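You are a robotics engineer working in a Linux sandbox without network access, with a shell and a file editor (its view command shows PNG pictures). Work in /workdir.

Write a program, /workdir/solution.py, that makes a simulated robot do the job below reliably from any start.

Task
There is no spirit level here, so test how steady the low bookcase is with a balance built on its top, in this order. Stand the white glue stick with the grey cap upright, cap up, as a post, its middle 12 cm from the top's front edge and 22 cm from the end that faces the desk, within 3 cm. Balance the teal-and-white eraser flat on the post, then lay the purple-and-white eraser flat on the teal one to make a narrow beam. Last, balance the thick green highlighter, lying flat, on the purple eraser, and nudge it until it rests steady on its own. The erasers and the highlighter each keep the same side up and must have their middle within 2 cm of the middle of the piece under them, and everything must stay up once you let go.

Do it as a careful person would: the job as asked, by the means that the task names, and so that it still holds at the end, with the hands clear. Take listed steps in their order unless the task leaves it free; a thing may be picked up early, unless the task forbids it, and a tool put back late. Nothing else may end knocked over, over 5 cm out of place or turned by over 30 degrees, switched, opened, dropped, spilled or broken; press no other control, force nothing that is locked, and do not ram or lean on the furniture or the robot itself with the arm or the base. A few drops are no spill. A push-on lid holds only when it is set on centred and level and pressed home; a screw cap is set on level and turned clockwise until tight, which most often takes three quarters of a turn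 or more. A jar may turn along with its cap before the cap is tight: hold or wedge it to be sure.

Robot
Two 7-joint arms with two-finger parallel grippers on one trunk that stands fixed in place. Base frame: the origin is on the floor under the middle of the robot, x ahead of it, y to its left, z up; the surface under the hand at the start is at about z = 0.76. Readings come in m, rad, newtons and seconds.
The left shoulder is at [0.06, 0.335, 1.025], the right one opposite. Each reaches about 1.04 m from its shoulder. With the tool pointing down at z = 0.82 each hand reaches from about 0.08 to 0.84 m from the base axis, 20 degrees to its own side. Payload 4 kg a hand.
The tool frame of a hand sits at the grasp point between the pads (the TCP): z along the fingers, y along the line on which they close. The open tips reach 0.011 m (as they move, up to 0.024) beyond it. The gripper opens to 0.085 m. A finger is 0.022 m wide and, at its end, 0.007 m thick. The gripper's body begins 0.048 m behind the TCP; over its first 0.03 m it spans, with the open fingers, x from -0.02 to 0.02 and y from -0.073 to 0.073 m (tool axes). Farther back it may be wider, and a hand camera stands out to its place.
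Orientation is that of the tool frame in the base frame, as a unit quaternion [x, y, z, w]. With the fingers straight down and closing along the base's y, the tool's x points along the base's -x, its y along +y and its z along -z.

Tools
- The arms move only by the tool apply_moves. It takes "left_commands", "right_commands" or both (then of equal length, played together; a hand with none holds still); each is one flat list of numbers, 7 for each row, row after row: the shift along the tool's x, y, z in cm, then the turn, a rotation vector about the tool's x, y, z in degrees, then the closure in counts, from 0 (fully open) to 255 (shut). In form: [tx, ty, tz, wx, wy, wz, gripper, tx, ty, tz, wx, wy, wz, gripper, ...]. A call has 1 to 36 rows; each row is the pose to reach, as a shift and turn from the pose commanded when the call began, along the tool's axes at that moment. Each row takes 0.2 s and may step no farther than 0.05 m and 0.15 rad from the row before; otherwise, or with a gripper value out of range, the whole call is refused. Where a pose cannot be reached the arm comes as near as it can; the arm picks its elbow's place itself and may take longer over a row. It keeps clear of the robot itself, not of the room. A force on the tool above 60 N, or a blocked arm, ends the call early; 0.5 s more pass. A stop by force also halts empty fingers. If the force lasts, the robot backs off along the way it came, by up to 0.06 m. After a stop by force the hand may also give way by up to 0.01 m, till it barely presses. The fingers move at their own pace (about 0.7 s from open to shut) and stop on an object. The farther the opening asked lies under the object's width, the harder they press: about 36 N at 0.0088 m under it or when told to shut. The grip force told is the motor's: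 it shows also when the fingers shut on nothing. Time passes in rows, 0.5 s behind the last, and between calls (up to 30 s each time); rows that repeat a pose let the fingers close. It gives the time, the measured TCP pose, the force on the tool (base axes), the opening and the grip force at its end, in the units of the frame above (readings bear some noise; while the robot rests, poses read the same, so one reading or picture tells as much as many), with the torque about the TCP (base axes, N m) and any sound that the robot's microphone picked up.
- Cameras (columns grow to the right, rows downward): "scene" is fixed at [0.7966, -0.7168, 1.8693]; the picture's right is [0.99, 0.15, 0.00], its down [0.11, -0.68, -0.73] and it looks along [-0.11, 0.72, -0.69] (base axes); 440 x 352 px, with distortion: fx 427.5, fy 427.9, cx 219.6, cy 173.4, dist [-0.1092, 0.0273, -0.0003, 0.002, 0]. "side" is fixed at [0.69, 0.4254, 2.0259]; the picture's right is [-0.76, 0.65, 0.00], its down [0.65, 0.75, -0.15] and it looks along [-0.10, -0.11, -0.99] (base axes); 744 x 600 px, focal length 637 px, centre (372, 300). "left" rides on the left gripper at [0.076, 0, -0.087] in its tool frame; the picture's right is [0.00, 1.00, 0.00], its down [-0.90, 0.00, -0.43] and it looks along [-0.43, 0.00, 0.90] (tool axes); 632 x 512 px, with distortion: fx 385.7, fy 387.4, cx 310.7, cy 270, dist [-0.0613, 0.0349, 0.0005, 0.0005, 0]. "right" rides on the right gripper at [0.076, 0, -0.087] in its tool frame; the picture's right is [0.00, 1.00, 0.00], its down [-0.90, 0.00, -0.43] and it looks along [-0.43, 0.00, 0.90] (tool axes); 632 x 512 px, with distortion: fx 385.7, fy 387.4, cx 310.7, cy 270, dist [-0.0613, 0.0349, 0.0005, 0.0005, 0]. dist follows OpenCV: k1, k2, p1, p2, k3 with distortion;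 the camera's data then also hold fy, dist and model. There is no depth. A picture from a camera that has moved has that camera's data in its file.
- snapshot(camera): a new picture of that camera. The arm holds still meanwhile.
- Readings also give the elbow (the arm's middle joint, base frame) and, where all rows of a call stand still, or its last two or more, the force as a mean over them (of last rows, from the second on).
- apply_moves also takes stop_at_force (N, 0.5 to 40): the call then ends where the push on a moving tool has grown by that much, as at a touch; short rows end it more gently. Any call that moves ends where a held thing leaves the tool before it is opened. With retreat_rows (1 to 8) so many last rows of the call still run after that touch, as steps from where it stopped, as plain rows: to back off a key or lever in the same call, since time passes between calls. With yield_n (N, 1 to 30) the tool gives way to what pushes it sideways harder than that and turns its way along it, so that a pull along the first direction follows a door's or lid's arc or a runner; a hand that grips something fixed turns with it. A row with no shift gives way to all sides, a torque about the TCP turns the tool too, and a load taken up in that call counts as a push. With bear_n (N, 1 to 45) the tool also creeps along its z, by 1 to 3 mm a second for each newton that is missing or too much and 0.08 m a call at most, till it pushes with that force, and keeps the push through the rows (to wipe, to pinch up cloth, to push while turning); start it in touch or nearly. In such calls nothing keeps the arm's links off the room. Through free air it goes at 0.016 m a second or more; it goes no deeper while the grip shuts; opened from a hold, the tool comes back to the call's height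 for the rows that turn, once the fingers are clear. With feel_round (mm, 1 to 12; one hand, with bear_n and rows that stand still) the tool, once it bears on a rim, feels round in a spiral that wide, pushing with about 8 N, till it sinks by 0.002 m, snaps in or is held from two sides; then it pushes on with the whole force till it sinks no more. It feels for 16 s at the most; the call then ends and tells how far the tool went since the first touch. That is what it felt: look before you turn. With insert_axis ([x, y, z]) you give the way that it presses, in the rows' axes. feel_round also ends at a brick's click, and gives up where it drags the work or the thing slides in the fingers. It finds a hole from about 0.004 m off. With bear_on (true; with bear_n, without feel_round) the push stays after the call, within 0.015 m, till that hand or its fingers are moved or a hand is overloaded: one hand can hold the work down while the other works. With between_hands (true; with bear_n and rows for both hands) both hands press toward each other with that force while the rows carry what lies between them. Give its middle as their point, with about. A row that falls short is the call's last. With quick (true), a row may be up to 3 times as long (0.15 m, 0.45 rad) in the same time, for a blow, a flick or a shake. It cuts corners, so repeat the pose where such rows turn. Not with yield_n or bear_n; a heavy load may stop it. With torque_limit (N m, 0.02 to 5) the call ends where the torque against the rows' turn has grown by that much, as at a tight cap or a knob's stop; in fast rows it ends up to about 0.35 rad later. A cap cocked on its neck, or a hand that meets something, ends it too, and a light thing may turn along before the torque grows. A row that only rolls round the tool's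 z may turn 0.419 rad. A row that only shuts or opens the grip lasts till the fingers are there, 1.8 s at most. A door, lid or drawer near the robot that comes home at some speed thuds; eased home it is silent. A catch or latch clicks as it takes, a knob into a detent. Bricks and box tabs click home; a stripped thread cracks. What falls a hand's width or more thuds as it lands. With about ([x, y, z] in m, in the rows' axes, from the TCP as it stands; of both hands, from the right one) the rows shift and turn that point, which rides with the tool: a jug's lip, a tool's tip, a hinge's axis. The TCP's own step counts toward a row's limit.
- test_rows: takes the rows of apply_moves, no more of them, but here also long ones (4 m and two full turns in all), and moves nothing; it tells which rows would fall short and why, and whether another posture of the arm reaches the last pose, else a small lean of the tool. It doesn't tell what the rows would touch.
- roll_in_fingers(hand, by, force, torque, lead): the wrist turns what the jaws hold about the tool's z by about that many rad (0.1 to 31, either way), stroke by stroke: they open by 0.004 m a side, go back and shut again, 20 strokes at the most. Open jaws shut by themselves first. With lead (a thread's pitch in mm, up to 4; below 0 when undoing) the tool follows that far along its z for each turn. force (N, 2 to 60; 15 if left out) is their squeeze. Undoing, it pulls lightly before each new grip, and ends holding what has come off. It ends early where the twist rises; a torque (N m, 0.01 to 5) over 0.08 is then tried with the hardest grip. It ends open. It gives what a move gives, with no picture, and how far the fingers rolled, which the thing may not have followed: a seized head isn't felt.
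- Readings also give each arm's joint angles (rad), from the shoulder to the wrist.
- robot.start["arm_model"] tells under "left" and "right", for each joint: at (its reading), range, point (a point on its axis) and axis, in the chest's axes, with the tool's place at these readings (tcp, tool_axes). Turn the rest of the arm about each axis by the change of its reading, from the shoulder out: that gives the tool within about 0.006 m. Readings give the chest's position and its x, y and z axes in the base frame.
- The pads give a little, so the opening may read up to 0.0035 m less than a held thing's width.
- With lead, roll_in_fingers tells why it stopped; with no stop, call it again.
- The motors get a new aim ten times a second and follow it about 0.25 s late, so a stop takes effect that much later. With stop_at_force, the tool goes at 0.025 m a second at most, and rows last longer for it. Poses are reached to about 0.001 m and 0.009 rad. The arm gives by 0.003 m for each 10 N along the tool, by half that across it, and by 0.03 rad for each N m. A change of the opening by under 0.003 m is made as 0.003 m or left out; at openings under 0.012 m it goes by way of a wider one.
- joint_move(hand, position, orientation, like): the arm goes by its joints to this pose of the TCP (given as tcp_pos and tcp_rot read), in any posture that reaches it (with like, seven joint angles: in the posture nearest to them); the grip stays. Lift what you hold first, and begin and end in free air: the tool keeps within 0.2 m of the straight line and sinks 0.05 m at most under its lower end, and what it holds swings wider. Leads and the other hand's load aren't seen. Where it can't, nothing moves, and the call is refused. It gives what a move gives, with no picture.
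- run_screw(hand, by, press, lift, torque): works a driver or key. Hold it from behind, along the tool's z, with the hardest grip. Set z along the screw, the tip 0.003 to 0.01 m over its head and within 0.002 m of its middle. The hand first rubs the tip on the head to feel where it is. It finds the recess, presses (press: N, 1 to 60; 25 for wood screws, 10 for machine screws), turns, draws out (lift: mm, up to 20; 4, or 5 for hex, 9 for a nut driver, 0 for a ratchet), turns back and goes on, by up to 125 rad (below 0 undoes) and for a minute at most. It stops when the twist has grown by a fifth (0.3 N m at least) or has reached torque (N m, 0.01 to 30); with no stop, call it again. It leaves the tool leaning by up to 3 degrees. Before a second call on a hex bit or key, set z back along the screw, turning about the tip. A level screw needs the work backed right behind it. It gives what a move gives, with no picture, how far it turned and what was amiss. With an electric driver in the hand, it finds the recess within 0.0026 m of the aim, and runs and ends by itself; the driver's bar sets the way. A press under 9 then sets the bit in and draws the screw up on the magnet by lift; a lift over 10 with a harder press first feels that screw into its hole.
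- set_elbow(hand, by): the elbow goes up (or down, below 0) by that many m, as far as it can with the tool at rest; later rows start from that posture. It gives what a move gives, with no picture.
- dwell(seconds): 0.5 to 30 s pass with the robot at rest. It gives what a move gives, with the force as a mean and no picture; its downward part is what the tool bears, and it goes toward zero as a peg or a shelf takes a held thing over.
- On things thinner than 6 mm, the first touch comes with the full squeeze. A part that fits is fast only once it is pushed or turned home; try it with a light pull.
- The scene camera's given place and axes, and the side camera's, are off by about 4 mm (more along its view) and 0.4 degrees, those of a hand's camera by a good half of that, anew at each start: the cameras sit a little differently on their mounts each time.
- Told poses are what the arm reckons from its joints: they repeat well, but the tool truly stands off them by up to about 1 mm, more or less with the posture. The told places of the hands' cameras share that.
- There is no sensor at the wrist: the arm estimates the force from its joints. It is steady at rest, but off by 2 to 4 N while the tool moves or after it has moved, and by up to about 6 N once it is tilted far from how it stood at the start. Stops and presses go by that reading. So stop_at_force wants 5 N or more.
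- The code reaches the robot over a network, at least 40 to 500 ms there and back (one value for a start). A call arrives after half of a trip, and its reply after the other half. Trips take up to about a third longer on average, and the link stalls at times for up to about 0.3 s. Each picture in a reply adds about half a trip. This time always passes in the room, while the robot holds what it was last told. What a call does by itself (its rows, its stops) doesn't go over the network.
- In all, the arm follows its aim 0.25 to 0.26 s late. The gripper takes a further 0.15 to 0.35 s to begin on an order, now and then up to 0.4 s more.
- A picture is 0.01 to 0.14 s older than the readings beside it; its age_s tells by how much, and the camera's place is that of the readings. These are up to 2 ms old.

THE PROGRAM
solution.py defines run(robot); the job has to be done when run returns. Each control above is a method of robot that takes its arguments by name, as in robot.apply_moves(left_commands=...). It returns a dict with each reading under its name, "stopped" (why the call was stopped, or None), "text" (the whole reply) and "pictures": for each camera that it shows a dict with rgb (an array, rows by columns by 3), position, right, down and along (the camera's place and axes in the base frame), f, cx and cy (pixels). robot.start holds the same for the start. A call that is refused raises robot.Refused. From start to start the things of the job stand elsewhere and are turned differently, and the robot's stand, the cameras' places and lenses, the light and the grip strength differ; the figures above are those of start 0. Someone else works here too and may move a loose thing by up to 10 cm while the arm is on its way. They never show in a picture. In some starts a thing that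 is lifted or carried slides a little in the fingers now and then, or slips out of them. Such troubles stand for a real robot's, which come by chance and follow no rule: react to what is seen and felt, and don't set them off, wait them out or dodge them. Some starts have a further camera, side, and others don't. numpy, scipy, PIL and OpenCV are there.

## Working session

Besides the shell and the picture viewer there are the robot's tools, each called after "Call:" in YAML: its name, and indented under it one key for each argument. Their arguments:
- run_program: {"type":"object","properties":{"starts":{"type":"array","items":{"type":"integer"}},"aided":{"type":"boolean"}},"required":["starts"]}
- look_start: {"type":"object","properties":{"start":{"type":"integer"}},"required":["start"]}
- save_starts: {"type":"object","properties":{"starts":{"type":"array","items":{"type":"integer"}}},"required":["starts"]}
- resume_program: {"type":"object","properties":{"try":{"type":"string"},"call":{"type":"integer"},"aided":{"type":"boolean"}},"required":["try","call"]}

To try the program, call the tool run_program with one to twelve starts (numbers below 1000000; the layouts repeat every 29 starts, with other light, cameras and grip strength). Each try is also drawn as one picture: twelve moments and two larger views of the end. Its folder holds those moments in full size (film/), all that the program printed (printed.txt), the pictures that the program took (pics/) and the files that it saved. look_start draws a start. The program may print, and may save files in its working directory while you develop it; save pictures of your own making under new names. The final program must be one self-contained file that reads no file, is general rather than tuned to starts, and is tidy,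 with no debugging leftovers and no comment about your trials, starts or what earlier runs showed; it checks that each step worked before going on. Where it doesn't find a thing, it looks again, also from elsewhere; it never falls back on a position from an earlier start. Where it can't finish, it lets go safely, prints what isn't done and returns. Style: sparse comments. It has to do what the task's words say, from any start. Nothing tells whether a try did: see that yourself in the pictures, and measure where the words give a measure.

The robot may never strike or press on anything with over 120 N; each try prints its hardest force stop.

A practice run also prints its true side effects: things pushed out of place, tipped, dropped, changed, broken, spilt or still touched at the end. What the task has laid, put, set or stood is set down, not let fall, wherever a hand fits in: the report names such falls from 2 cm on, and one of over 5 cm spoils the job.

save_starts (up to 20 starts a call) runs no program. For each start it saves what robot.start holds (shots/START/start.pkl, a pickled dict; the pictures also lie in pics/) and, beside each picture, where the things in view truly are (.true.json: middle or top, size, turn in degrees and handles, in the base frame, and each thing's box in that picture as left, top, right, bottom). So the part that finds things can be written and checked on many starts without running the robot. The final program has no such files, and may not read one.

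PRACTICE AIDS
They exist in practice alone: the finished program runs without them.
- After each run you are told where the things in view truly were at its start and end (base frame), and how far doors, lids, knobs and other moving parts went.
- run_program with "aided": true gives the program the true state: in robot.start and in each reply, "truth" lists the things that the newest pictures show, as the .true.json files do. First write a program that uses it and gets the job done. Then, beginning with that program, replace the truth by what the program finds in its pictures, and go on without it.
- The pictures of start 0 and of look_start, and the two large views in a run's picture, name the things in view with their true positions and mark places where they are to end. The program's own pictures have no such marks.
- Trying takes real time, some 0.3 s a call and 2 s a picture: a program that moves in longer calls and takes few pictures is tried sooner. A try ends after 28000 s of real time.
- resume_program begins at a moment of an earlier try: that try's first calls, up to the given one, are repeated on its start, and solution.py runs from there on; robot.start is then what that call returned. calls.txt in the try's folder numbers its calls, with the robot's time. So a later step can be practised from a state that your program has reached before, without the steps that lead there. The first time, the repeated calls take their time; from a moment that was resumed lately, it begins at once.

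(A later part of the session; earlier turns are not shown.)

Call:
run_program:
  starts: [1,2,3,6,8,9,12,13,14,15,18,19]
  aided: true

```text
start 1: the program ran to its end; ended at 322 s after 218 calls; force stops 0; side effects: none; picture: runs/011_start1/film.png
truly, at the start (base frame, m): glue stick middle [0.692, 0.308, 0.948], turned 103.0 degrees; low bookcase top top [0.838, 0.37, 0.9], turned -90.0 degrees; eraser middle [0.73, 0.38, 0.906], turned -90.0 degrees; eraser middle [0.74, 0.03, 0.906], turned 0.0 degrees; highlighter middle [0.78, 0.1, 0.908], turned 0.0 degrees; mug middle [0.53, -0.2, 0.807], turned -50.0 degrees
truly, at the end (base frame, m): glue stick middle [0.797, 0.202, 0.948], turned 101.0 degrees; low bookcase top top [0.838, 0.37, 0.9], turned -90.0 degrees; eraser middle [0.797, 0.203, 1.003], turned -145.0 degrees; eraser middle [0.797, 0.202, 1.014], turned 34.0 degrees; highlighter middle [0.796, 0.204, 1.028], turned -55.0 degrees; desk fan vanes middle [0.803, 0.58, 1.165], turned to 0.0 degrees (shut 0.0, open 180.0); desk fan plug middle [0.988, 0.34, 1.03], turned -90.0 degrees; desk lamp plug middle [0.988, 0.05, 1.03], turned -90.0 degrees
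truly, parts that move: desk fan vanes turns from 0 (shut) to 180 (open) degrees: 0 at the start, 0 to 0 on the way, 0 at the end; desk fan speed dial turns from 0 (shut) to 120 (open) degrees: 0 at the start, 0 to 0 on the way, 0 at the end; desk lamp switch slides from 0 (shut) to 2 (open) mm: -0 at the start, -0 to -0 on the way, -0 at the end
[94 136s] STOP stopped in row 3 (left hand): the held thing left the tool; the commanded pose is now the  [0.7345 0.0606 1.059 ] [-0.9  0.   2.2]
Trying again: the purple eraser slipped out of the fingers.
[100 143s] LOOSE purple eraser MISSING
[115 173s] HELD purple eraser err [-0.4 -0.1 -1.2] slide [-2.3 -0.1  2.6] 0.0 sup 0.95
Trying again: a pose was out of reach.
[161 238s] STOP stopped in row 6 (left hand): the force on the tool changed by as much as was asked; the c [0.7609 0.115  1.0419] [ 1.1 -0.2 -2.4]
[167 249s] LOOSE highlighter MISSING
[186 278s] HELD highlighter err [ 1.6 -1.  -3.5] slide [-2.1 -0.1  2.5] 0.0 sup 0.91
[190 282s] HELD highlighter err [ 1.2 -1.3 -3.7] slide [ 0. -0.  0.] 0.0 sup 0.91
The glue stick stands 11.9 cm from the front edge and 22.0 cm from the desk end.
The teal eraser lies 1 mm off the middle of the glue stick.
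The purple eraser lies 1 mm off the middle of the teal eraser.
The highlighter lies 1 mm off the middle of the purple eraser.
[218 322s] END cpu 16

start 2: the program ran to its end; ended at 259 s after 175 calls; force stops 0; side effects: none; picture: runs/011_start2/film.png
truly, at the start (base frame, m): glue stick middle [0.693, 0.443, 0.948], turned -101.0 degrees; low bookcase top top [0.838, 0.37, 0.9], turned -90.0 degrees; eraser middle [0.73, 0.38, 0.906], turned -90.0 degrees; eraser middle [0.74, 0.03, 0.906], turned 0.0 degrees; highlighter middle [0.78, 0.1, 0.908], turned 0.0 degrees
truly, at the end (base frame, m): glue stick middle [0.799, 0.201, 0.948], turned -108.0 degrees; low bookcase top top [0.838, 0.37, 0.9], turned -90.0 degrees; eraser middle [0.798, 0.199, 1.003], turned -145.0 degrees; eraser middle [0.798, 0.199, 1.014], turned 35.0 degrees; highlighter middle [0.799, 0.2, 1.028], turned -55.0 degrees; desk fan vanes middle [0.803, 0.58, 1.165], turned to 0.0 degrees (shut 0.0, open 180.0); desk fan plug middle [0.988, 0.34, 1.03], turned -90.0 degrees; desk lamp plug middle [0.988, 0.05, 1.03], turned -90.0 degrees
truly, parts that move: desk fan vanes turns from 0 (shut) to 180 (open) degrees: 0 at the start, 0 to 0 on the way, 0 at the end; desk fan speed dial turns from 0 (shut) to 120 (open) degrees: 0 at the start, 0 to 0 on the way, 0 at the end; desk lamp switch slides from 0 (shut) to 2 (open) mm: -0 at the start, -0 to -0 on the way, -0 at the end
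[23 60s] HELD glue stick err [-0.9 -0.6  1.3] slide [-28.8  -0.   17.5] 0.0 sup 0.94
The glue stick stands 11.9 cm from the front edge and 21.9 cm from the desk end.
The teal eraser lies 2 mm off the middle of the glue stick.
The purple eraser lies 2 mm off the middle of the teal eraser.
The highlighter lies 1 mm off the middle of the purple eraser.
[175 259s] END cpu 17

start 3: the program ran to its end; ended at 772 s after 427 calls; force stops 0; side effects: eraser tipped; picture: runs/011_start3/film.png
truly, at the start (base frame, m): glue stick middle [0.89, 0.397, 0.948], turned -84.0 degrees; low bookcase top top [0.838, 0.37, 0.9], turned -90.0 degrees; eraser middle [0.73, 0.38, 0.906], turned -90.0 degrees; eraser middle [0.74, 0.03, 0.906], turned 0.0 degrees; highlighter middle [0.78, 0.1, 0.908], turned 0.0 degrees
truly, at the end (base frame, m): glue stick middle [0.798, 0.2, 0.948], turned -143.0 degrees; low bookcase top top [0.838, 0.37, 0.9], turned -90.0 degrees; eraser middle [0.797, 0.199, 1.003], turned -145.0 degrees; eraser middle [0.769, 0.28, 0.906], turned -64.0 degrees; highlighter middle [0.78, 0.1, 0.908], turned 0.0 degrees; desk fan vanes middle [0.803, 0.58, 1.165], turned to 0.0 degrees (shut 0.0, open 180.0); desk fan plug middle [0.988, 0.34, 1.03], turned -90.0 degrees; desk lamp plug middle [0.988, 0.05, 1.03], turned -90.0 degrees
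truly, parts that move: desk fan vanes turns from 0 (shut) to 180 (open) degrees: 0 at the start, 0 to 0 on the way, 0 at the end; desk fan speed dial turns from 0 (shut) to 120 (open) degrees: 0 at the start, 0 to 0 on the way, 0 at the end; desk lamp switch slides from 0 (shut) to 2 (open) mm: -0 at the start, -0 to -0 on the way, -0 at the end
48 272s] LOOSE purple eraser [-5.7 -2.6  4.7]
Trying again: there is no room to set the purple eraser down.
[170 306s] STOP stopped in row 6 (left hand): the held thing left the tool; the commanded pose is now the  [0.7482 0.3122 1.0514] [-0.9  0.2  2.1]
[176 315s] LOOSE purple eraser [-1.2 -6.6  4.3]
Trying again: a pose was out of reach.
[200 360s] STOP stopped in row 27 (left hand): the force on the tool changed by as much as was asked; the  [0.7648 0.2873 0.9283] [0.6 0.  3.3]
[206 371s] LOOSE purple eraser MISSING
[218 390s] STOP stopped in row 3 (left hand): the held thing left the tool; the commanded pose is now the  [0.7652 0.2862 0.948 ] [0.4 0.  0.3]
Trying again: the purple eraser slipped out of the fingers.
[224 400s] LOOSE purple eraser MISSING
Trying again: a pose was out of reach.
[248 444s] STOP stopped in row 27 (left hand): the force on the tool changed by as much as was asked; the  [0.7661 0.2862 0.9279] [-0.4 -0.1  4.7]
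[254 455s] LOOSE purple eraser [-3.7 -5.1  4.4]
[256 459s] LOOSE purple eraser [4.5 0.9 4. ]
Trying again: a pose was out of reach.
[280 501s] STOP stopped in row 27 (left hand): the force on the tool changed by as much as was asked; the  [0.7647 0.2871 0.9287] [ 0.5 -0.5  4.2]
[286 512s] LOOSE purple eraser MISSING
Trying again: a pose was out of reach.
[310 556s] STOP stopped in row 27 (left hand): the force on the tool changed by as much as was asked; the  [0.7646 0.2874 0.9278] [-0.8 -0.4  4.2]
[316 568s] LOOSE purple eraser MISSING
[335 598s] STOP stopped in row 5 (left hand): the held thing left the tool; the commanded pose is now the  [0.7627 0.2775 1.0514] [-1.1  1.5  2.7]
Trying again: a pose was out of reach.
Trying again: a pose was out of reach.
[364 650s] STOP stopped in row 27 (left hand): the force on the tool changed by as much as was asked; the  [0.765  0.2868 0.9275] [-0.7 -0.1  3.2]
Trying again: a pose was out of reach.
[392 705s] STOP stopped in row 27 (left hand): the force on the tool changed by as much as was asked; the  [0.764  0.2868 0.9287] [-0.4 -0.9  3.2]
Trying again: a pose was out of reach.
[420 758s] STOP stopped in row 23 (left hand): the held thing left the tool; the commanded pose is now the [0.765  0.288  0.9387] [-0.6 -0.9  3.2]
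The glue stick stands 11.9 cm from the front edge and 22.1 cm from the desk end.
The teal eraser lies 1 mm off the middle of the glue stick.
Not done: the purple eraser is not in its place.
Not done: the highlighter is not in its place.
[427 772s] END cpu 24

start 6: the program ran to its end; ended at 269 s after 209 calls; force stops 0; side effects: none; picture: runs/011_start6/film.png
truly, at the start (base frame, m): glue stick middle [0.956, 0.144, 0.948], turned 68.0 degrees; low bookcase top top [0.838, 0.37, 0.9], turned -90.0 degrees; eraser middle [0.73, 0.38, 0.906], turned -90.0 degrees; eraser middle [0.74, 0.03, 0.906], turned 0.0 degrees; highlighter middle [0.78, 0.1, 0.908], turned 0.0 degrees; mug middle [0.53, -0.2, 0.807], turned -50.0 degrees; code slip middle [0.51, -0.325, 0.761], its own corners [[0.457, -0.355, 0.76], [0.556, -0.365, 0.76], [0.563, -0.296, 0.76], [0.464, -0.285, 0.76]], 100% lying open
truly, at the end (base frame, m): glue stick middle [0.796, 0.201, 0.948], turned 61.0 degrees; low bookcase top top [0.838, 0.37, 0.9], turned -90.0 degrees; eraser middle [0.796, 0.201, 1.003], turned -145.0 degrees; eraser middle [0.797, 0.201, 1.014], turned 35.0 degrees; highlighter middle [0.793, 0.199, 1.028], turned -55.0 degrees; desk fan vanes middle [0.803, 0.58, 1.165], turned to 0.0 degrees (shut 0.0, open 180.0); desk fan plug middle [0.988, 0.34, 1.03], turned -90.0 degrees; desk lamp plug middle [0.988, 0.05, 1.03], turned -90.0 degrees
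truly, parts that move: desk fan vanes turns from 0 (shut) to 180 (open) degrees: 0 at the start, 0 to 0 on the way, 0 at the end; desk fan speed dial turns from 0 (shut) to 120 (open) degrees: 0 at the start, 0 to 0 on the way, 0 at the end; desk lamp switch slides from 0 (shut) to 2 (open) mm: -0 at the start, -0 to -0 on the way, -0 at the end
[153 205s] WATCH highlighter [ 3.091e+00  2.170e+00 -1.700e-03]
[154 207s] MOVED teal [0.796, 0.2, 1.003] [0.793, 0.199, 1.003] -145.0 2 tcp [0.7882 0.2131 1.0441]
[155 208s] MOVED teal [0.793, 0.199, 1.003] [0.798, 0.203, 1.003] -145.0 2 tcp [0.7882 0.2135 1.0449]
[155 208s] MOVED purple [0.794, 0.199, 1.015] [0.799, 0.203, 1.015] 35.0 2 tcp [0.7882 0.2135 1.0449]
[167 219s] WATCH highlighter None
[197 248s] WATCH highlighter None
The glue stick stands 11.9 cm from the front edge and 22.0 cm from the desk end.
The teal eraser lies 2 mm off the middle of the glue stick.
The purple eraser lies 2 mm off the middle of the teal eraser.
The highlighter lies 4 mm off the middle of the purple eraser.
[209 268s] END cpu 14

start 8: the program ran to its end; ended at 390 s after 222 calls; force stops 0; side effects: none; picture: runs/011_start8/film.png
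truly, at the start (base frame, m): glue stick middle [0.923, 0.307, 0.948], turned -139.0 degrees; low bookcase top top [0.838, 0.37, 0.9], turned -90.0 degrees; eraser middle [0.73, 0.38, 0.906], turned -90.0 degrees; eraser middle [0.74, 0.03, 0.906], turned 0.0 degrees; highlighter middle [0.78, 0.1, 0.908], turned 0.0 degrees; mug middle [0.53, -0.2, 0.807], turned -50.0 degrees
truly, at the end (base frame, m): glue stick middle [0.796, 0.2, 0.948], turned -139.0 degrees; low bookcase top top [0.838, 0.37, 0.9], turned -90.0 degrees; eraser middle [0.796, 0.199, 1.003], turned -145.0 degrees; eraser middle [0.795, 0.2, 1.014], turned 35.0 degrees; highlighter middle [0.793, 0.201, 1.028], turned -55.0 degrees; desk fan vanes middle [0.803, 0.58, 1.165], turned to 0.0 degrees (shut 0.0, open 180.0); desk fan plug middle [0.988, 0.34, 1.03], turned -90.0 degrees; desk lamp plug middle [0.988, 0.05, 1.03], turned -90.0 degrees
truly, parts that move: desk fan vanes turns from 0 (shut) to 180 (open) degrees: 0 at the start, 0 to 0 on the way, 0 at the end; desk fan speed dial turns from 0 (shut) to 120 (open) degrees: 0 at the start, 0 to 0 on the way, 0 at the end; desk lamp switch slides from 0 (shut) to 2 (open) mm: -0 at the start, -0 to -0 on the way, -0 at the end
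[43 88s] MOVED teal [0.73, 0.38, 0.906] [0.776, 0.357, 0.906] -90.0 0 tcp [0.7234 0.3804 1.0901]
[135 231s] STOP stopped in row 8 (left hand): the held thing left the tool; the commanded pose is now the  [0.7545 0.1122 0.9468] [ 2.7 -2.4 -0.4]
Trying again: the highlighter slipped out of the fingers.
[141 243s] LOOSE highlighter [28.7 18.2 -1.7]
[143 248s] LOOSE highlighter [28.5 17.7 -1.7]
Trying again: a pose was out of reach.
[166 296s] STOP stopped in row 29 (left hand): the force on the tool changed by as much as was asked; the  [0.7605 0.1133 0.9305] [ 1.3 -2.  -0.8]
[172 308s] LOOSE highlighter MISSING
[191 340s] HELD highlighter err [ 0.9 -1.7 -3.7] slide [-1.9 -0.1  2.2] 0.0 sup 0.95
[206 356s] HELD highlighter err [ 0.7 -1.3 -3.6] slide [0. 0. 0.] 0.0 sup 0.95
The glue stick stands 11.9 cm from the front edge and 22.0 cm from the desk end.
The teal eraser lies 1 mm off the middle of the glue stick.
The purple eraser lies 1 mm off the middle of the teal eraser.
The highlighter lies 3 mm off the middle of the purple eraser.
[222 390s] END cpu 17

start 9: the program ran to its end; ended at 232 s after 155 calls; force stops 0; side effects: none; picture: runs/011_start9/film.png
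truly, at the start (base frame, m): glue stick middle [0.94, 0.296, 0.948], turned -81.0 degrees; low bookcase top top [0.838, 0.37, 0.9], turned -90.0 degrees; eraser middle [0.73, 0.38, 0.906], turned -90.0 degrees; eraser middle [0.74, 0.03, 0.906], turned 0.0 degrees; highlighter middle [0.78, 0.1, 0.908], turned 0.0 degrees; mug middle [0.53, -0.2, 0.807], turned -50.0 degrees
truly, at the end (base frame, m): glue stick middle [0.798, 0.2, 0.948], turned -123.0 degrees; low bookcase top top [0.838, 0.37, 0.9], turned -90.0 degrees; eraser middle [0.798, 0.2, 1.003], turned -145.0 degrees; eraser middle [0.741, 0.07, 0.906], turned -29.0 degrees; highlighter middle [0.78, 0.1, 0.909], turned -2.0 degrees; desk fan vanes middle [0.803, 0.58, 1.165], turned to 0.0 degrees (shut 0.0, open 180.0); desk fan plug middle [0.988, 0.34, 1.03], turned -90.0 degrees; desk lamp plug middle [0.988, 0.05, 1.03], turned -90.0 degrees
truly, parts that move: desk fan vanes turns from 0 (shut) to 180 (open) degrees: 0 at the start, 0 to 0 on the way, 0 at the end; desk fan speed dial turns from 0 (shut) to 120 (open) degrees: 0 at the start, 0 to 0 on the way, 0 at the end; desk lamp switch slides from 0 (shut) to 2 (open) mm: -0 at the start, -0 to -0 on the way, -0 at the end
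[48 86s] MOVED teal [0.73, 0.38, 0.906] [0.746, 0.321, 0.906] -90.0 0 tcp [0.7234 0.381  1.0885]
[49 86s] MOVED teal [0.746, 0.321, 0.906] [0.754, 0.295, 0.906] -90.0 0 tcp [0.7229 0.3799 0.951 ]
[101 154s] HELD purple eraser err [0.  0.4 0.7] slide [-2.9  0.2  3.5] 0.0 sup 0.95
[102 157s] STOP stopped in row 4 (left hand): the held thing left the tool; the commanded pose is now the  [0.7357 0.0711 1.0586] [-0.3 -1.5 -2. ]
Trying again: the purple eraser slipped out of the fingers.
[108 165s] LOOSE purple eraser MISSING
Trying again: there is no room to take the purple eraser.
Trying again: there is no room to take the purple eraser.
Trying again: there is no room to take the purple eraser.
Trying again: there is no room to take the purple eraser.
Trying again: there is no room to take the purple eraser.
Trying again: there is no room to take the purple eraser.
Trying again: there is no room to take the purple eraser.
Trying again: there is no room to take the purple eraser.
Trying again: there is no room to take the purple eraser.
Trying again: there is no room to take the purple eraser.
Trying again: there is no room to take the purple eraser.
The glue stick stands 12.1 cm from the front edge and 21.9 cm from the desk end.
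The teal eraser lies 1 mm off the middle of the glue stick.
Not done: the purple eraser is not in its place.
Not done: the highlighter is not in its place.
[155 231s] END cpu 16

start 12: the program ran to its end; ended at 239 s after 187 calls; force stops 0; side effects: none; picture: runs/011_start12/film.png
truly, at the start (base frame, m): glue stick middle [0.771, 0.274, 0.948], turned 103.0 degrees; low bookcase top top [0.838, 0.37, 0.9], turned -90.0 degrees; eraser middle [0.73, 0.38, 0.906], turned -90.0 degrees; eraser middle [0.74, 0.03, 0.906], turned 0.0 degrees; highlighter middle [0.78, 0.1, 0.908], turned 0.0 degrees; mug middle [0.53, -0.2, 0.807], turned -50.0 degrees; code slip middle [0.51, -0.325, 0.761], its own corners [[0.457, -0.355, 0.76], [0.556, -0.365, 0.76], [0.563, -0.296, 0.76], [0.464, -0.285, 0.76]], 100% lying open
truly, at the end (base frame, m): glue stick middle [0.797, 0.199, 0.948], turned 100.0 degrees; low bookcase top top [0.838, 0.37, 0.9], turned -90.0 degrees; eraser middle [0.797, 0.198, 1.003], turned -146.0 degrees; eraser middle [0.797, 0.199, 1.014], turned 34.0 degrees; highlighter middle [0.794, 0.195, 1.028], turned -55.0 degrees; desk fan vanes middle [0.803, 0.58, 1.165], turned to 0.0 degrees (shut 0.0, open 180.0); desk fan plug middle [0.988, 0.34, 1.03], turned -90.0 degrees; desk lamp plug middle [0.988, 0.05, 1.03], turned -90.0 degrees
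truly, parts that move: desk fan vanes turns from 0 (shut) to 180 (open) degrees: 0 at the start, 0 to 0 on the way, 0 at the end; desk fan speed dial turns from 0 (shut) to 120 (open) degrees: 0 at the start, 0 to 0 on the way, 0 at the end; desk lamp switch slides from 0 (shut) to 2 (open) mm: -0 at the start, -0 to -0 on the way, -0 at the end
[159 203s] WATCH highlighter [3.001  2.0705 0.0049]
[175 218s] WATCH highlighter None
The glue stick stands 12.0 cm from the front edge and 22.0 cm from the desk end.
The teal eraser lies 2 mm off the middle of the glue stick.
The purple eraser lies 2 mm off the middle of the teal eraser.
The highlighter lies 5 mm off the middle of the purple eraser.
[187 239s] END cpu 14

start 13: the program ran to its end; ended at 225 s after 169 calls; force stops 0; side effects: none; picture: runs/011_start13/film.png
truly, at the start (base frame, m): glue stick middle [0.908, 0.094, 0.948], turned -81.0 degrees; low bookcase top top [0.838, 0.37, 0.9], turned -90.0 degrees; eraser middle [0.73, 0.38, 0.906], turned -90.0 degrees; eraser middle [0.74, 0.03, 0.906], turned 0.0 degrees; highlighter middle [0.78, 0.1, 0.908], turned 0.0 degrees; mug middle [0.53, -0.2, 0.807], turned -50.0 degrees
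truly, at the end (base frame, m): glue stick middle [0.798, 0.199, 0.948], turned -79.0 degrees; low bookcase top top [0.838, 0.37, 0.9], turned -90.0 degrees; eraser middle [0.798, 0.199, 1.003], turned -145.0 degrees; eraser middle [0.798, 0.199, 1.014], turned 34.0 degrees; highlighter middle [0.797, 0.2, 1.028], turned -55.0 degrees; desk fan vanes middle [0.803, 0.58, 1.165], turned to 0.0 degrees (shut 0.0, open 180.0); desk fan plug middle [0.988, 0.34, 1.03], turned -90.0 degrees; desk lamp plug middle [0.988, 0.05, 1.03], turned -90.0 degrees
truly, parts that move: desk fan vanes turns from 0 (shut) to 180 (open) degrees: 0 at the start, 0 to 0 on the way, 0 at the end; desk fan speed dial turns from 0 (shut) to 120 (open) degrees: 0 at the start, 0 to 0 on the way, 0 at the end; desk lamp switch slides from 0 (shut) to 2 (open) mm: -0 at the start, -0 to -0 on the way, -0 at the end
The glue stick stands 12.0 cm from the front edge and 22.0 cm from the desk end.
The teal eraser lies 1 mm off the middle of the glue stick.
The purple eraser lies 1 mm off the middle of the teal eraser.
The highlighter lies 1 mm off the middle of the purple eraser.
[169 225s] END cpu 13

start 14: the program ran to its end; ended at 244 s after 183 calls; force stops 0; side effects: none; picture: runs/011_start14/film.png
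truly, at the start (base frame, m): glue stick middle [0.909, 0.29, 0.948], turned 8.0 degrees; low bookcase top top [0.838, 0.37, 0.9], turned -90.0 degrees; eraser middle [0.73, 0.38, 0.906], turned -90.0 degrees; eraser middle [0.74, 0.03, 0.906], turned 0.0 degrees; highlighter middle [0.78, 0.1, 0.908], turned 0.0 degrees; mug middle [0.53, -0.2, 0.807], turned -50.0 degrees
truly, at the end (base frame, m): glue stick middle [0.797, 0.201, 0.948], turned -4.0 degrees; low bookcase top top [0.838, 0.37, 0.9], turned -90.0 degrees; eraser middle [0.797, 0.201, 1.003], turned -145.0 degrees; eraser middle [0.796, 0.201, 1.014], turned 34.0 degrees; highlighter middle [0.796, 0.201, 1.028], turned -55.0 degrees; desk fan vanes middle [0.803, 0.58, 1.165], turned to 0.0 degrees (shut 0.0, open 180.0); desk fan plug middle [0.988, 0.34, 1.03], turned -90.0 degrees; desk lamp plug middle [0.988, 0.05, 1.03], turned -90.0 degrees
truly, parts that move: desk fan vanes turns from 0 (shut) to 180 (open) degrees: 0 at the start, 0 to 0 on the way, 0 at the end; desk fan speed dial turns from 0 (shut) to 120 (open) degrees: 0 at the start, 0 to 0 on the way, 0 at the end; desk lamp switch slides from 0 (shut) to 2 (open) mm: -0 at the start, -0 to -0 on the way, -0 at the end
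[58 86s] STOP stopped in row 8 (left hand): the held thing left the tool; the commanded pose is now the  [0.764  0.2856 1.0348] [-2.3  1.7  0.1]
Trying again: the teal eraser slipped out of the fingers.
The glue stick stands 11.9 cm from the front edge and 22.0 cm from the desk end.
The teal eraser lies 0 mm off the middle of the glue stick.
The purple eraser lies 1 mm off the middle of the teal eraser.
The highlighter lies 1 mm off the middle of the purple eraser.
[183 244s] END cpu 14

start 15: the program ran to its end; ended at 637 s after 501 calls; force stops 0; side effects: none; picture: runs/011_start15/film.png
truly, at the start (base frame, m): glue stick middle [0.855, 0.317, 0.948], turned -93.0 degrees; low bookcase top top [0.838, 0.37, 0.9], turned -90.0 degrees; eraser middle [0.73, 0.38, 0.906], turned -90.0 degrees; eraser middle [0.74, 0.03, 0.906], turned 0.0 degrees; highlighter middle [0.78, 0.1, 0.908], turned 0.0 degrees; mug middle [0.53, -0.2, 0.807], turned -50.0 degrees
truly, at the end (base frame, m): glue stick middle [0.798, 0.198, 0.948], turned -103.0 degrees; low bookcase top top [0.838, 0.37, 0.9], turned -90.0 degrees; eraser middle [0.793, 0.191, 1.003], turned -143.0 degrees; eraser middle [0.797, 0.195, 1.014], turned 37.0 degrees; highlighter middle [0.797, 0.197, 1.028], turned -52.0 degrees; desk fan vanes middle [0.803, 0.58, 1.165], turned to 0.0 degrees (shut 0.0, open 180.0); desk fan plug middle [0.988, 0.34, 1.03], turned -90.0 degrees; desk lamp plug middle [0.988, 0.05, 1.03], turned -90.0 degrees
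truly, parts that move: desk fan vanes turns from 0 (shut) to 180 (open) degrees: 0 at the start, 0 to 0 on the way, 0 at the end; desk fan speed dial turns from 0 (shut) to 120 (open) degrees: 0 at the start, 0 to 0 on the way, 0 at the end; desk lamp switch slides from 0 (shut) to 2 (open) mm: -0 at the start, -0 to -0 on the way, -0 at the end
 sup 0.95
[266 319s] TOUCH False 11.9 [1.1 0.8 2.9]
[267 319s] HELD highlighter err [ 1.8  0.2 -9. ] slide [-0.  0. -0.] 4.0 sup 0.95
[268 320s] STOP stopped in row 2 (left hand): the force on the tool changed by as much as was asked; the c [0.7742 0.0637 0.9255] [0.5 1.2 2.4]
[274 330s] TOWER 3 1 2 [ 4.3  3.6 -1.3] 0.53
[274 330s] LOOSE highlighter [34.1 -7.8 -1.3]
[276 334s] LOOSE highlighter [33.7 -8.8 -1.3]
[278 336s] LOOSE highlighter [33.7 -8.8 -1.3]
[281 339s] LOOSE highlighter [33.7 -8.8 -1.3]
Trying again: the highlighter can't be made out in the fingers.
[286 344s] STOP stopped in row 2 (left hand): the force on the tool changed by as much as was asked; the c [0.8145 0.0544 0.928 ] [1.3 1.5 0.8]
[292 356s] LOOSE highlighter [33.7 -9.  -1.6]
[294 360s] LOOSE highlighter [34.1 -9.6 -1.6]
[296 362s] LOOSE highlighter [23.5 -5.7 -0.6]
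Trying again: a pose was out of reach.
[321 406s] STOP stopped in row 30 (left hand): the force on the tool changed by as much as was asked; the  [0.7613 0.1119 0.9309] [0.3 1.1 0.5]
[327 417s] LOOSE highlighter MISSING
[361 457s] WATCH highlighter [-2.1595 -1.5551 -0.0105]
[362 461s] MOVED teal [0.795, 0.196, 1.003] [0.799, 0.199, 1.004] -144.0 1 tcp [0.7863 0.2138 1.0416]
[362 461s] MOVED purple [0.796, 0.196, 1.014] [0.801, 0.199, 1.015] 35.0 1 tcp [0.7863 0.2138 1.0416]
[363 463s] MOVED teal [0.799, 0.199, 1.004] [0.795, 0.196, 1.003] -144.0 0 tcp [0.7854 0.214  1.0425]
[376 476s] WATCH highlighter [-1.9925 -1.4349 -0.0097]
[390 493s] WATCH highlighter [2.2246 1.602  0.0109]
[391 497s] MOVED teal [0.794, 0.194, 1.003] [0.791, 0.193, 1.003] -144.0 1 tcp [0.7873 0.2178 1.0415]
[391 497s] MOVED purple [0.799, 0.199, 1.014] [0.795, 0.196, 1.015] 36.0 1 tcp [0.7873 0.2178 1.0415]
[404 510s] WATCH highlighter [2.982  2.1474 0.0145]
[405 513s] MOVED teal [0.794, 0.194, 1.003] [0.791, 0.192, 1.003] -143.0 1 tcp [0.7861 0.2172 1.0412]
[405 513s] MOVED purple [0.798, 0.197, 1.014] [0.795, 0.195, 1.014] 37.0 1 tcp [0.7861 0.2172 1.0412]
[421 529s] WATCH highlighter [-3.0365 -2.1867 -0.0148]
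[422 533s] MOVED purple [0.799, 0.196, 1.014] [0.796, 0.194, 1.014] 37.0 2 tcp [0.7843 0.2166 1.0414]
Trying again: the highlighter would not rest steady.
The glue stick stands 11.9 cm from the front edge and 21.8 cm from the desk end.
The teal eraser lies 8 mm off the middle of the glue stick.
The purple eraser lies 6 mm off the middle of the teal eraser.
The highlighter lies 2 mm off the middle of the purple eraser.
[501 637s] END cpu 29

start 18: the program ran to its end; ended at 176 s after 103 calls; force stops 0; side effects: glue stick tipped; picture: runs/011_start18/film.png
truly, at the start (base frame, m): glue stick middle [0.944, 0.171, 0.948], turned 55.0 degrees; low bookcase top top [0.838, 0.37, 0.9], turned -90.0 degrees; eraser middle [0.73, 0.38, 0.906], turned -90.0 degrees; eraser middle [0.74, 0.03, 0.906], turned 0.0 degrees; highlighter middle [0.78, 0.1, 0.908], turned 0.0 degrees; mug middle [0.53, -0.2, 0.807], turned -50.0 degrees
truly, at the end (base frame, m): glue stick middle [0.829, 0.249, 0.913], turned 166.0 degrees; low bookcase top top [0.838, 0.37, 0.9], turned -90.0 degrees; eraser middle [0.73, 0.38, 0.906], turned -90.0 degrees; eraser middle [0.74, 0.03, 0.906], turned 0.0 degrees; highlighter middle [0.78, 0.1, 0.908], turned 0.0 degrees; desk fan vanes middle [0.803, 0.58, 1.165], turned to 0.0 degrees (shut 0.0, open 180.0); desk fan plug middle [0.988, 0.34, 1.03], turned -90.0 degrees; desk lamp plug middle [0.988, 0.05, 1.03], turned -90.0 degrees
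truly, parts that move: desk fan vanes turns from 0 (shut) to 180 (open) degrees: 0 at the start, 0 to 0 on the way, 0 at the end; desk fan speed dial turns from 0 (shut) to 120 (open) degrees: 0 at the start, 0 to 0 on the way, 0 at the end
 stick err [ -8.    0.9 -13.7] slide [-27.3  -0.1  16.1] 0.0 sup 0.86
[25 56s] HELD glue stick err [ -9.7   1.  -10.9] slide [ 2.3 -0.  -2.4] 0.0 sup 0.86
[27 59s] HELD glue stick err [ -6.8   0.7 -15.3] slide [-2.6  0.1  4.5] 0.0 sup 0.86
[29 61s] HELD glue stick err [ -7.    0.5 -15.4] slide [-0.  0.  0.] 0.0 sup 0.86
[42 74s] TOUCH False 13.3 [-0.9  1.  -2.2]
[43 74s] HELD glue stick err [ -6.4   0.7 -14.9] slide [ 0. -0. -0.] 0.0 sup 0.86
Trying again: the glue stick found nothing to rest on.
[45 76s] HELD glue stick err [ -6.4   0.7 -14.8] slide [0. 0. 0.] 0.0 sup 0.86
[47 80s] HELD glue stick err [ -6.2   1.  -15. ] slide [0. 0. 0.] 0.0 sup 0.86
[49 87s] HELD glue stick err [ -6.5   1.  -15. ] slide [0. 0. 0.] 0.0 sup 0.86
[51 89s] HELD glue stick err [ -6.5   0.8 -15.2] slide [0. 0. 0.] 0.0 sup 0.86
[53 92s] HELD glue stick err [ -6.4   0.4 -15.2] slide [ 0. -0. -0.] 0.0 sup 0.86
[66 104s] TOUCH False 13.5 [-0.5  0.7 -3.7]
[67 104s] HELD glue stick err [ -8.2   0.6 -12.3] slide [ 1.7 -0.  -2.1] 0.0 sup 0.86
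[68 107s] STOP stopped in row 4 (left hand): the force on the tool changed by as much as was asked; the c [0.8557 0.3066 0.9828] [-1.2  2.2 -3.5]
[82 133s] STOP stopped in row 8 (left hand): the held thing left the tool; the commanded pose is now the  [0.8224 0.3152 0.9858] [-0.4 -0.4 -1.8]
[83 135s] MOVED glue [0.831, 0.292, 0.913] [0.828, 0.282, 0.913] -104.0 90 tcp [0.8224 0.3152 0.9858]
Trying again: the glue stick slipped out of the fingers.
[98 164s] STOP stopped in row 30 (left hand): the held thing left the tool; the commanded pose is now the [0.7859 0.1998 0.9638] [ 0.7  1.2 -1.3]
Trying again: the glue stick slipped out of the fingers.
Trying again: there is no room to take the glue stick.
Trying again: there is no room to take the glue stick.
Trying again: there is no room to take the glue stick.
Trying again: there is no room to take the glue stick.
Trying again: there is no room to take the glue stick.
Trying again: there is no room to take the glue stick.
Trying again: there is no room to take the glue stick.
Trying again: there is no room to take the glue stick.
Trying again: there is no room to take the glue stick.
Trying again: there is no room to take the glue stick.
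Trying again: there is no room to take the glue stick.
Not done: the glue stick is not in its place.
Not done: the teal eraser is not in its place.
Not done: the purple eraser is not in its place.
Not done: the highlighter is not in its place.
[103 176s] END cpu 21

start 19: the program ran to its end; ended at 277 s after 177 calls; force stops 0; side effects: none; picture: runs/011_start19/film.png
truly, at the start (base frame, m): glue stick middle [0.699, 0.148, 0.948], turned -162.0 degrees; low bookcase top top [0.838, 0.37, 0.9], turned -90.0 degrees; eraser middle [0.73, 0.38, 0.906], turned -90.0 degrees; eraser middle [0.74, 0.03, 0.906], turned 0.0 degrees; highlighter middle [0.78, 0.1, 0.908], turned 0.0 degrees; mug middle [0.53, -0.2, 0.807], turned -50.0 degrees
truly, at the end (base frame, m): glue stick middle [0.797, 0.201, 0.948], turned -163.0 degrees; low bookcase top top [0.838, 0.37, 0.9], turned -90.0 degrees; eraser middle [0.797, 0.2, 1.003], turned -145.0 degrees; eraser middle [0.797, 0.201, 1.014], turned 34.0 degrees; highlighter middle [0.796, 0.202, 1.028], turned -55.0 degrees; desk fan vanes middle [0.803, 0.58, 1.165], turned to 0.0 degrees (shut 0.0, open 180.0); desk fan plug middle [0.988, 0.34, 1.03], turned -90.0 degrees; desk lamp plug middle [0.988, 0.05, 1.03], turned -90.0 degrees
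truly, parts that move: desk fan vanes turns from 0 (shut) to 180 (open) degrees: 0 at the start, 0 to 0 on the way, 0 at the end; desk fan speed dial turns from 0 (shut) to 120 (open) degrees: 0 at the start, 0 to 0 on the way, 0 at the end; desk lamp switch slides from 0 (shut) to 2 (open) mm: -0 at the start, -0 to -0 on the way, -0 at the end
[136 217s] HELD highlighter err [ 1.  -0.3 -3.9] slide [-1.5  0.1  1.9] 2.6 sup 0.95
[138 218s] HELD highlighter err [ 0.8 -0.6 -3.9] slide [0. 0. 0.] 0.0 sup 0.95
[140 222s] HELD highlighter err [ 0.5  0.5 -4.4] slide [ 0. -0. -0.] 0.0 sup 0.95
[142 225s] HELD highlighter err [ 0.5  0.5 -3.8] slide [-0. -0.  0.] 0.0 sup 0.95
[144 230s] HELD highlighter err [ 0.8 -0.7 -4.2] slide [ 0. -0.  0.] 0.0 sup 0.95
[146 232s] HELD highlighter err [ 0.2 -0.7 -4.6] slide [0. 0. 0.] 0.0 sup 0.95
[148 234s] HELD highlighter err [ 0.  -1.  -3.8] slide [-0. -0.  0.] 0.0 sup 0.95
[161 246s] HELD highlighter err [ 1.2 -1.  -4.6] slide [ 0. -0.  0.] 0.0 sup 0.95
The glue stick stands 12.0 cm from the front edge and 22.0 cm from the desk end.
The teal eraser lies 1 mm off the middle of the glue stick.
The purple eraser lies 1 mm off the middle of the teal eraser.
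The highlighter lies 1 mm off the middle of the purple eraser.
[177 277s] END cpu 18
```

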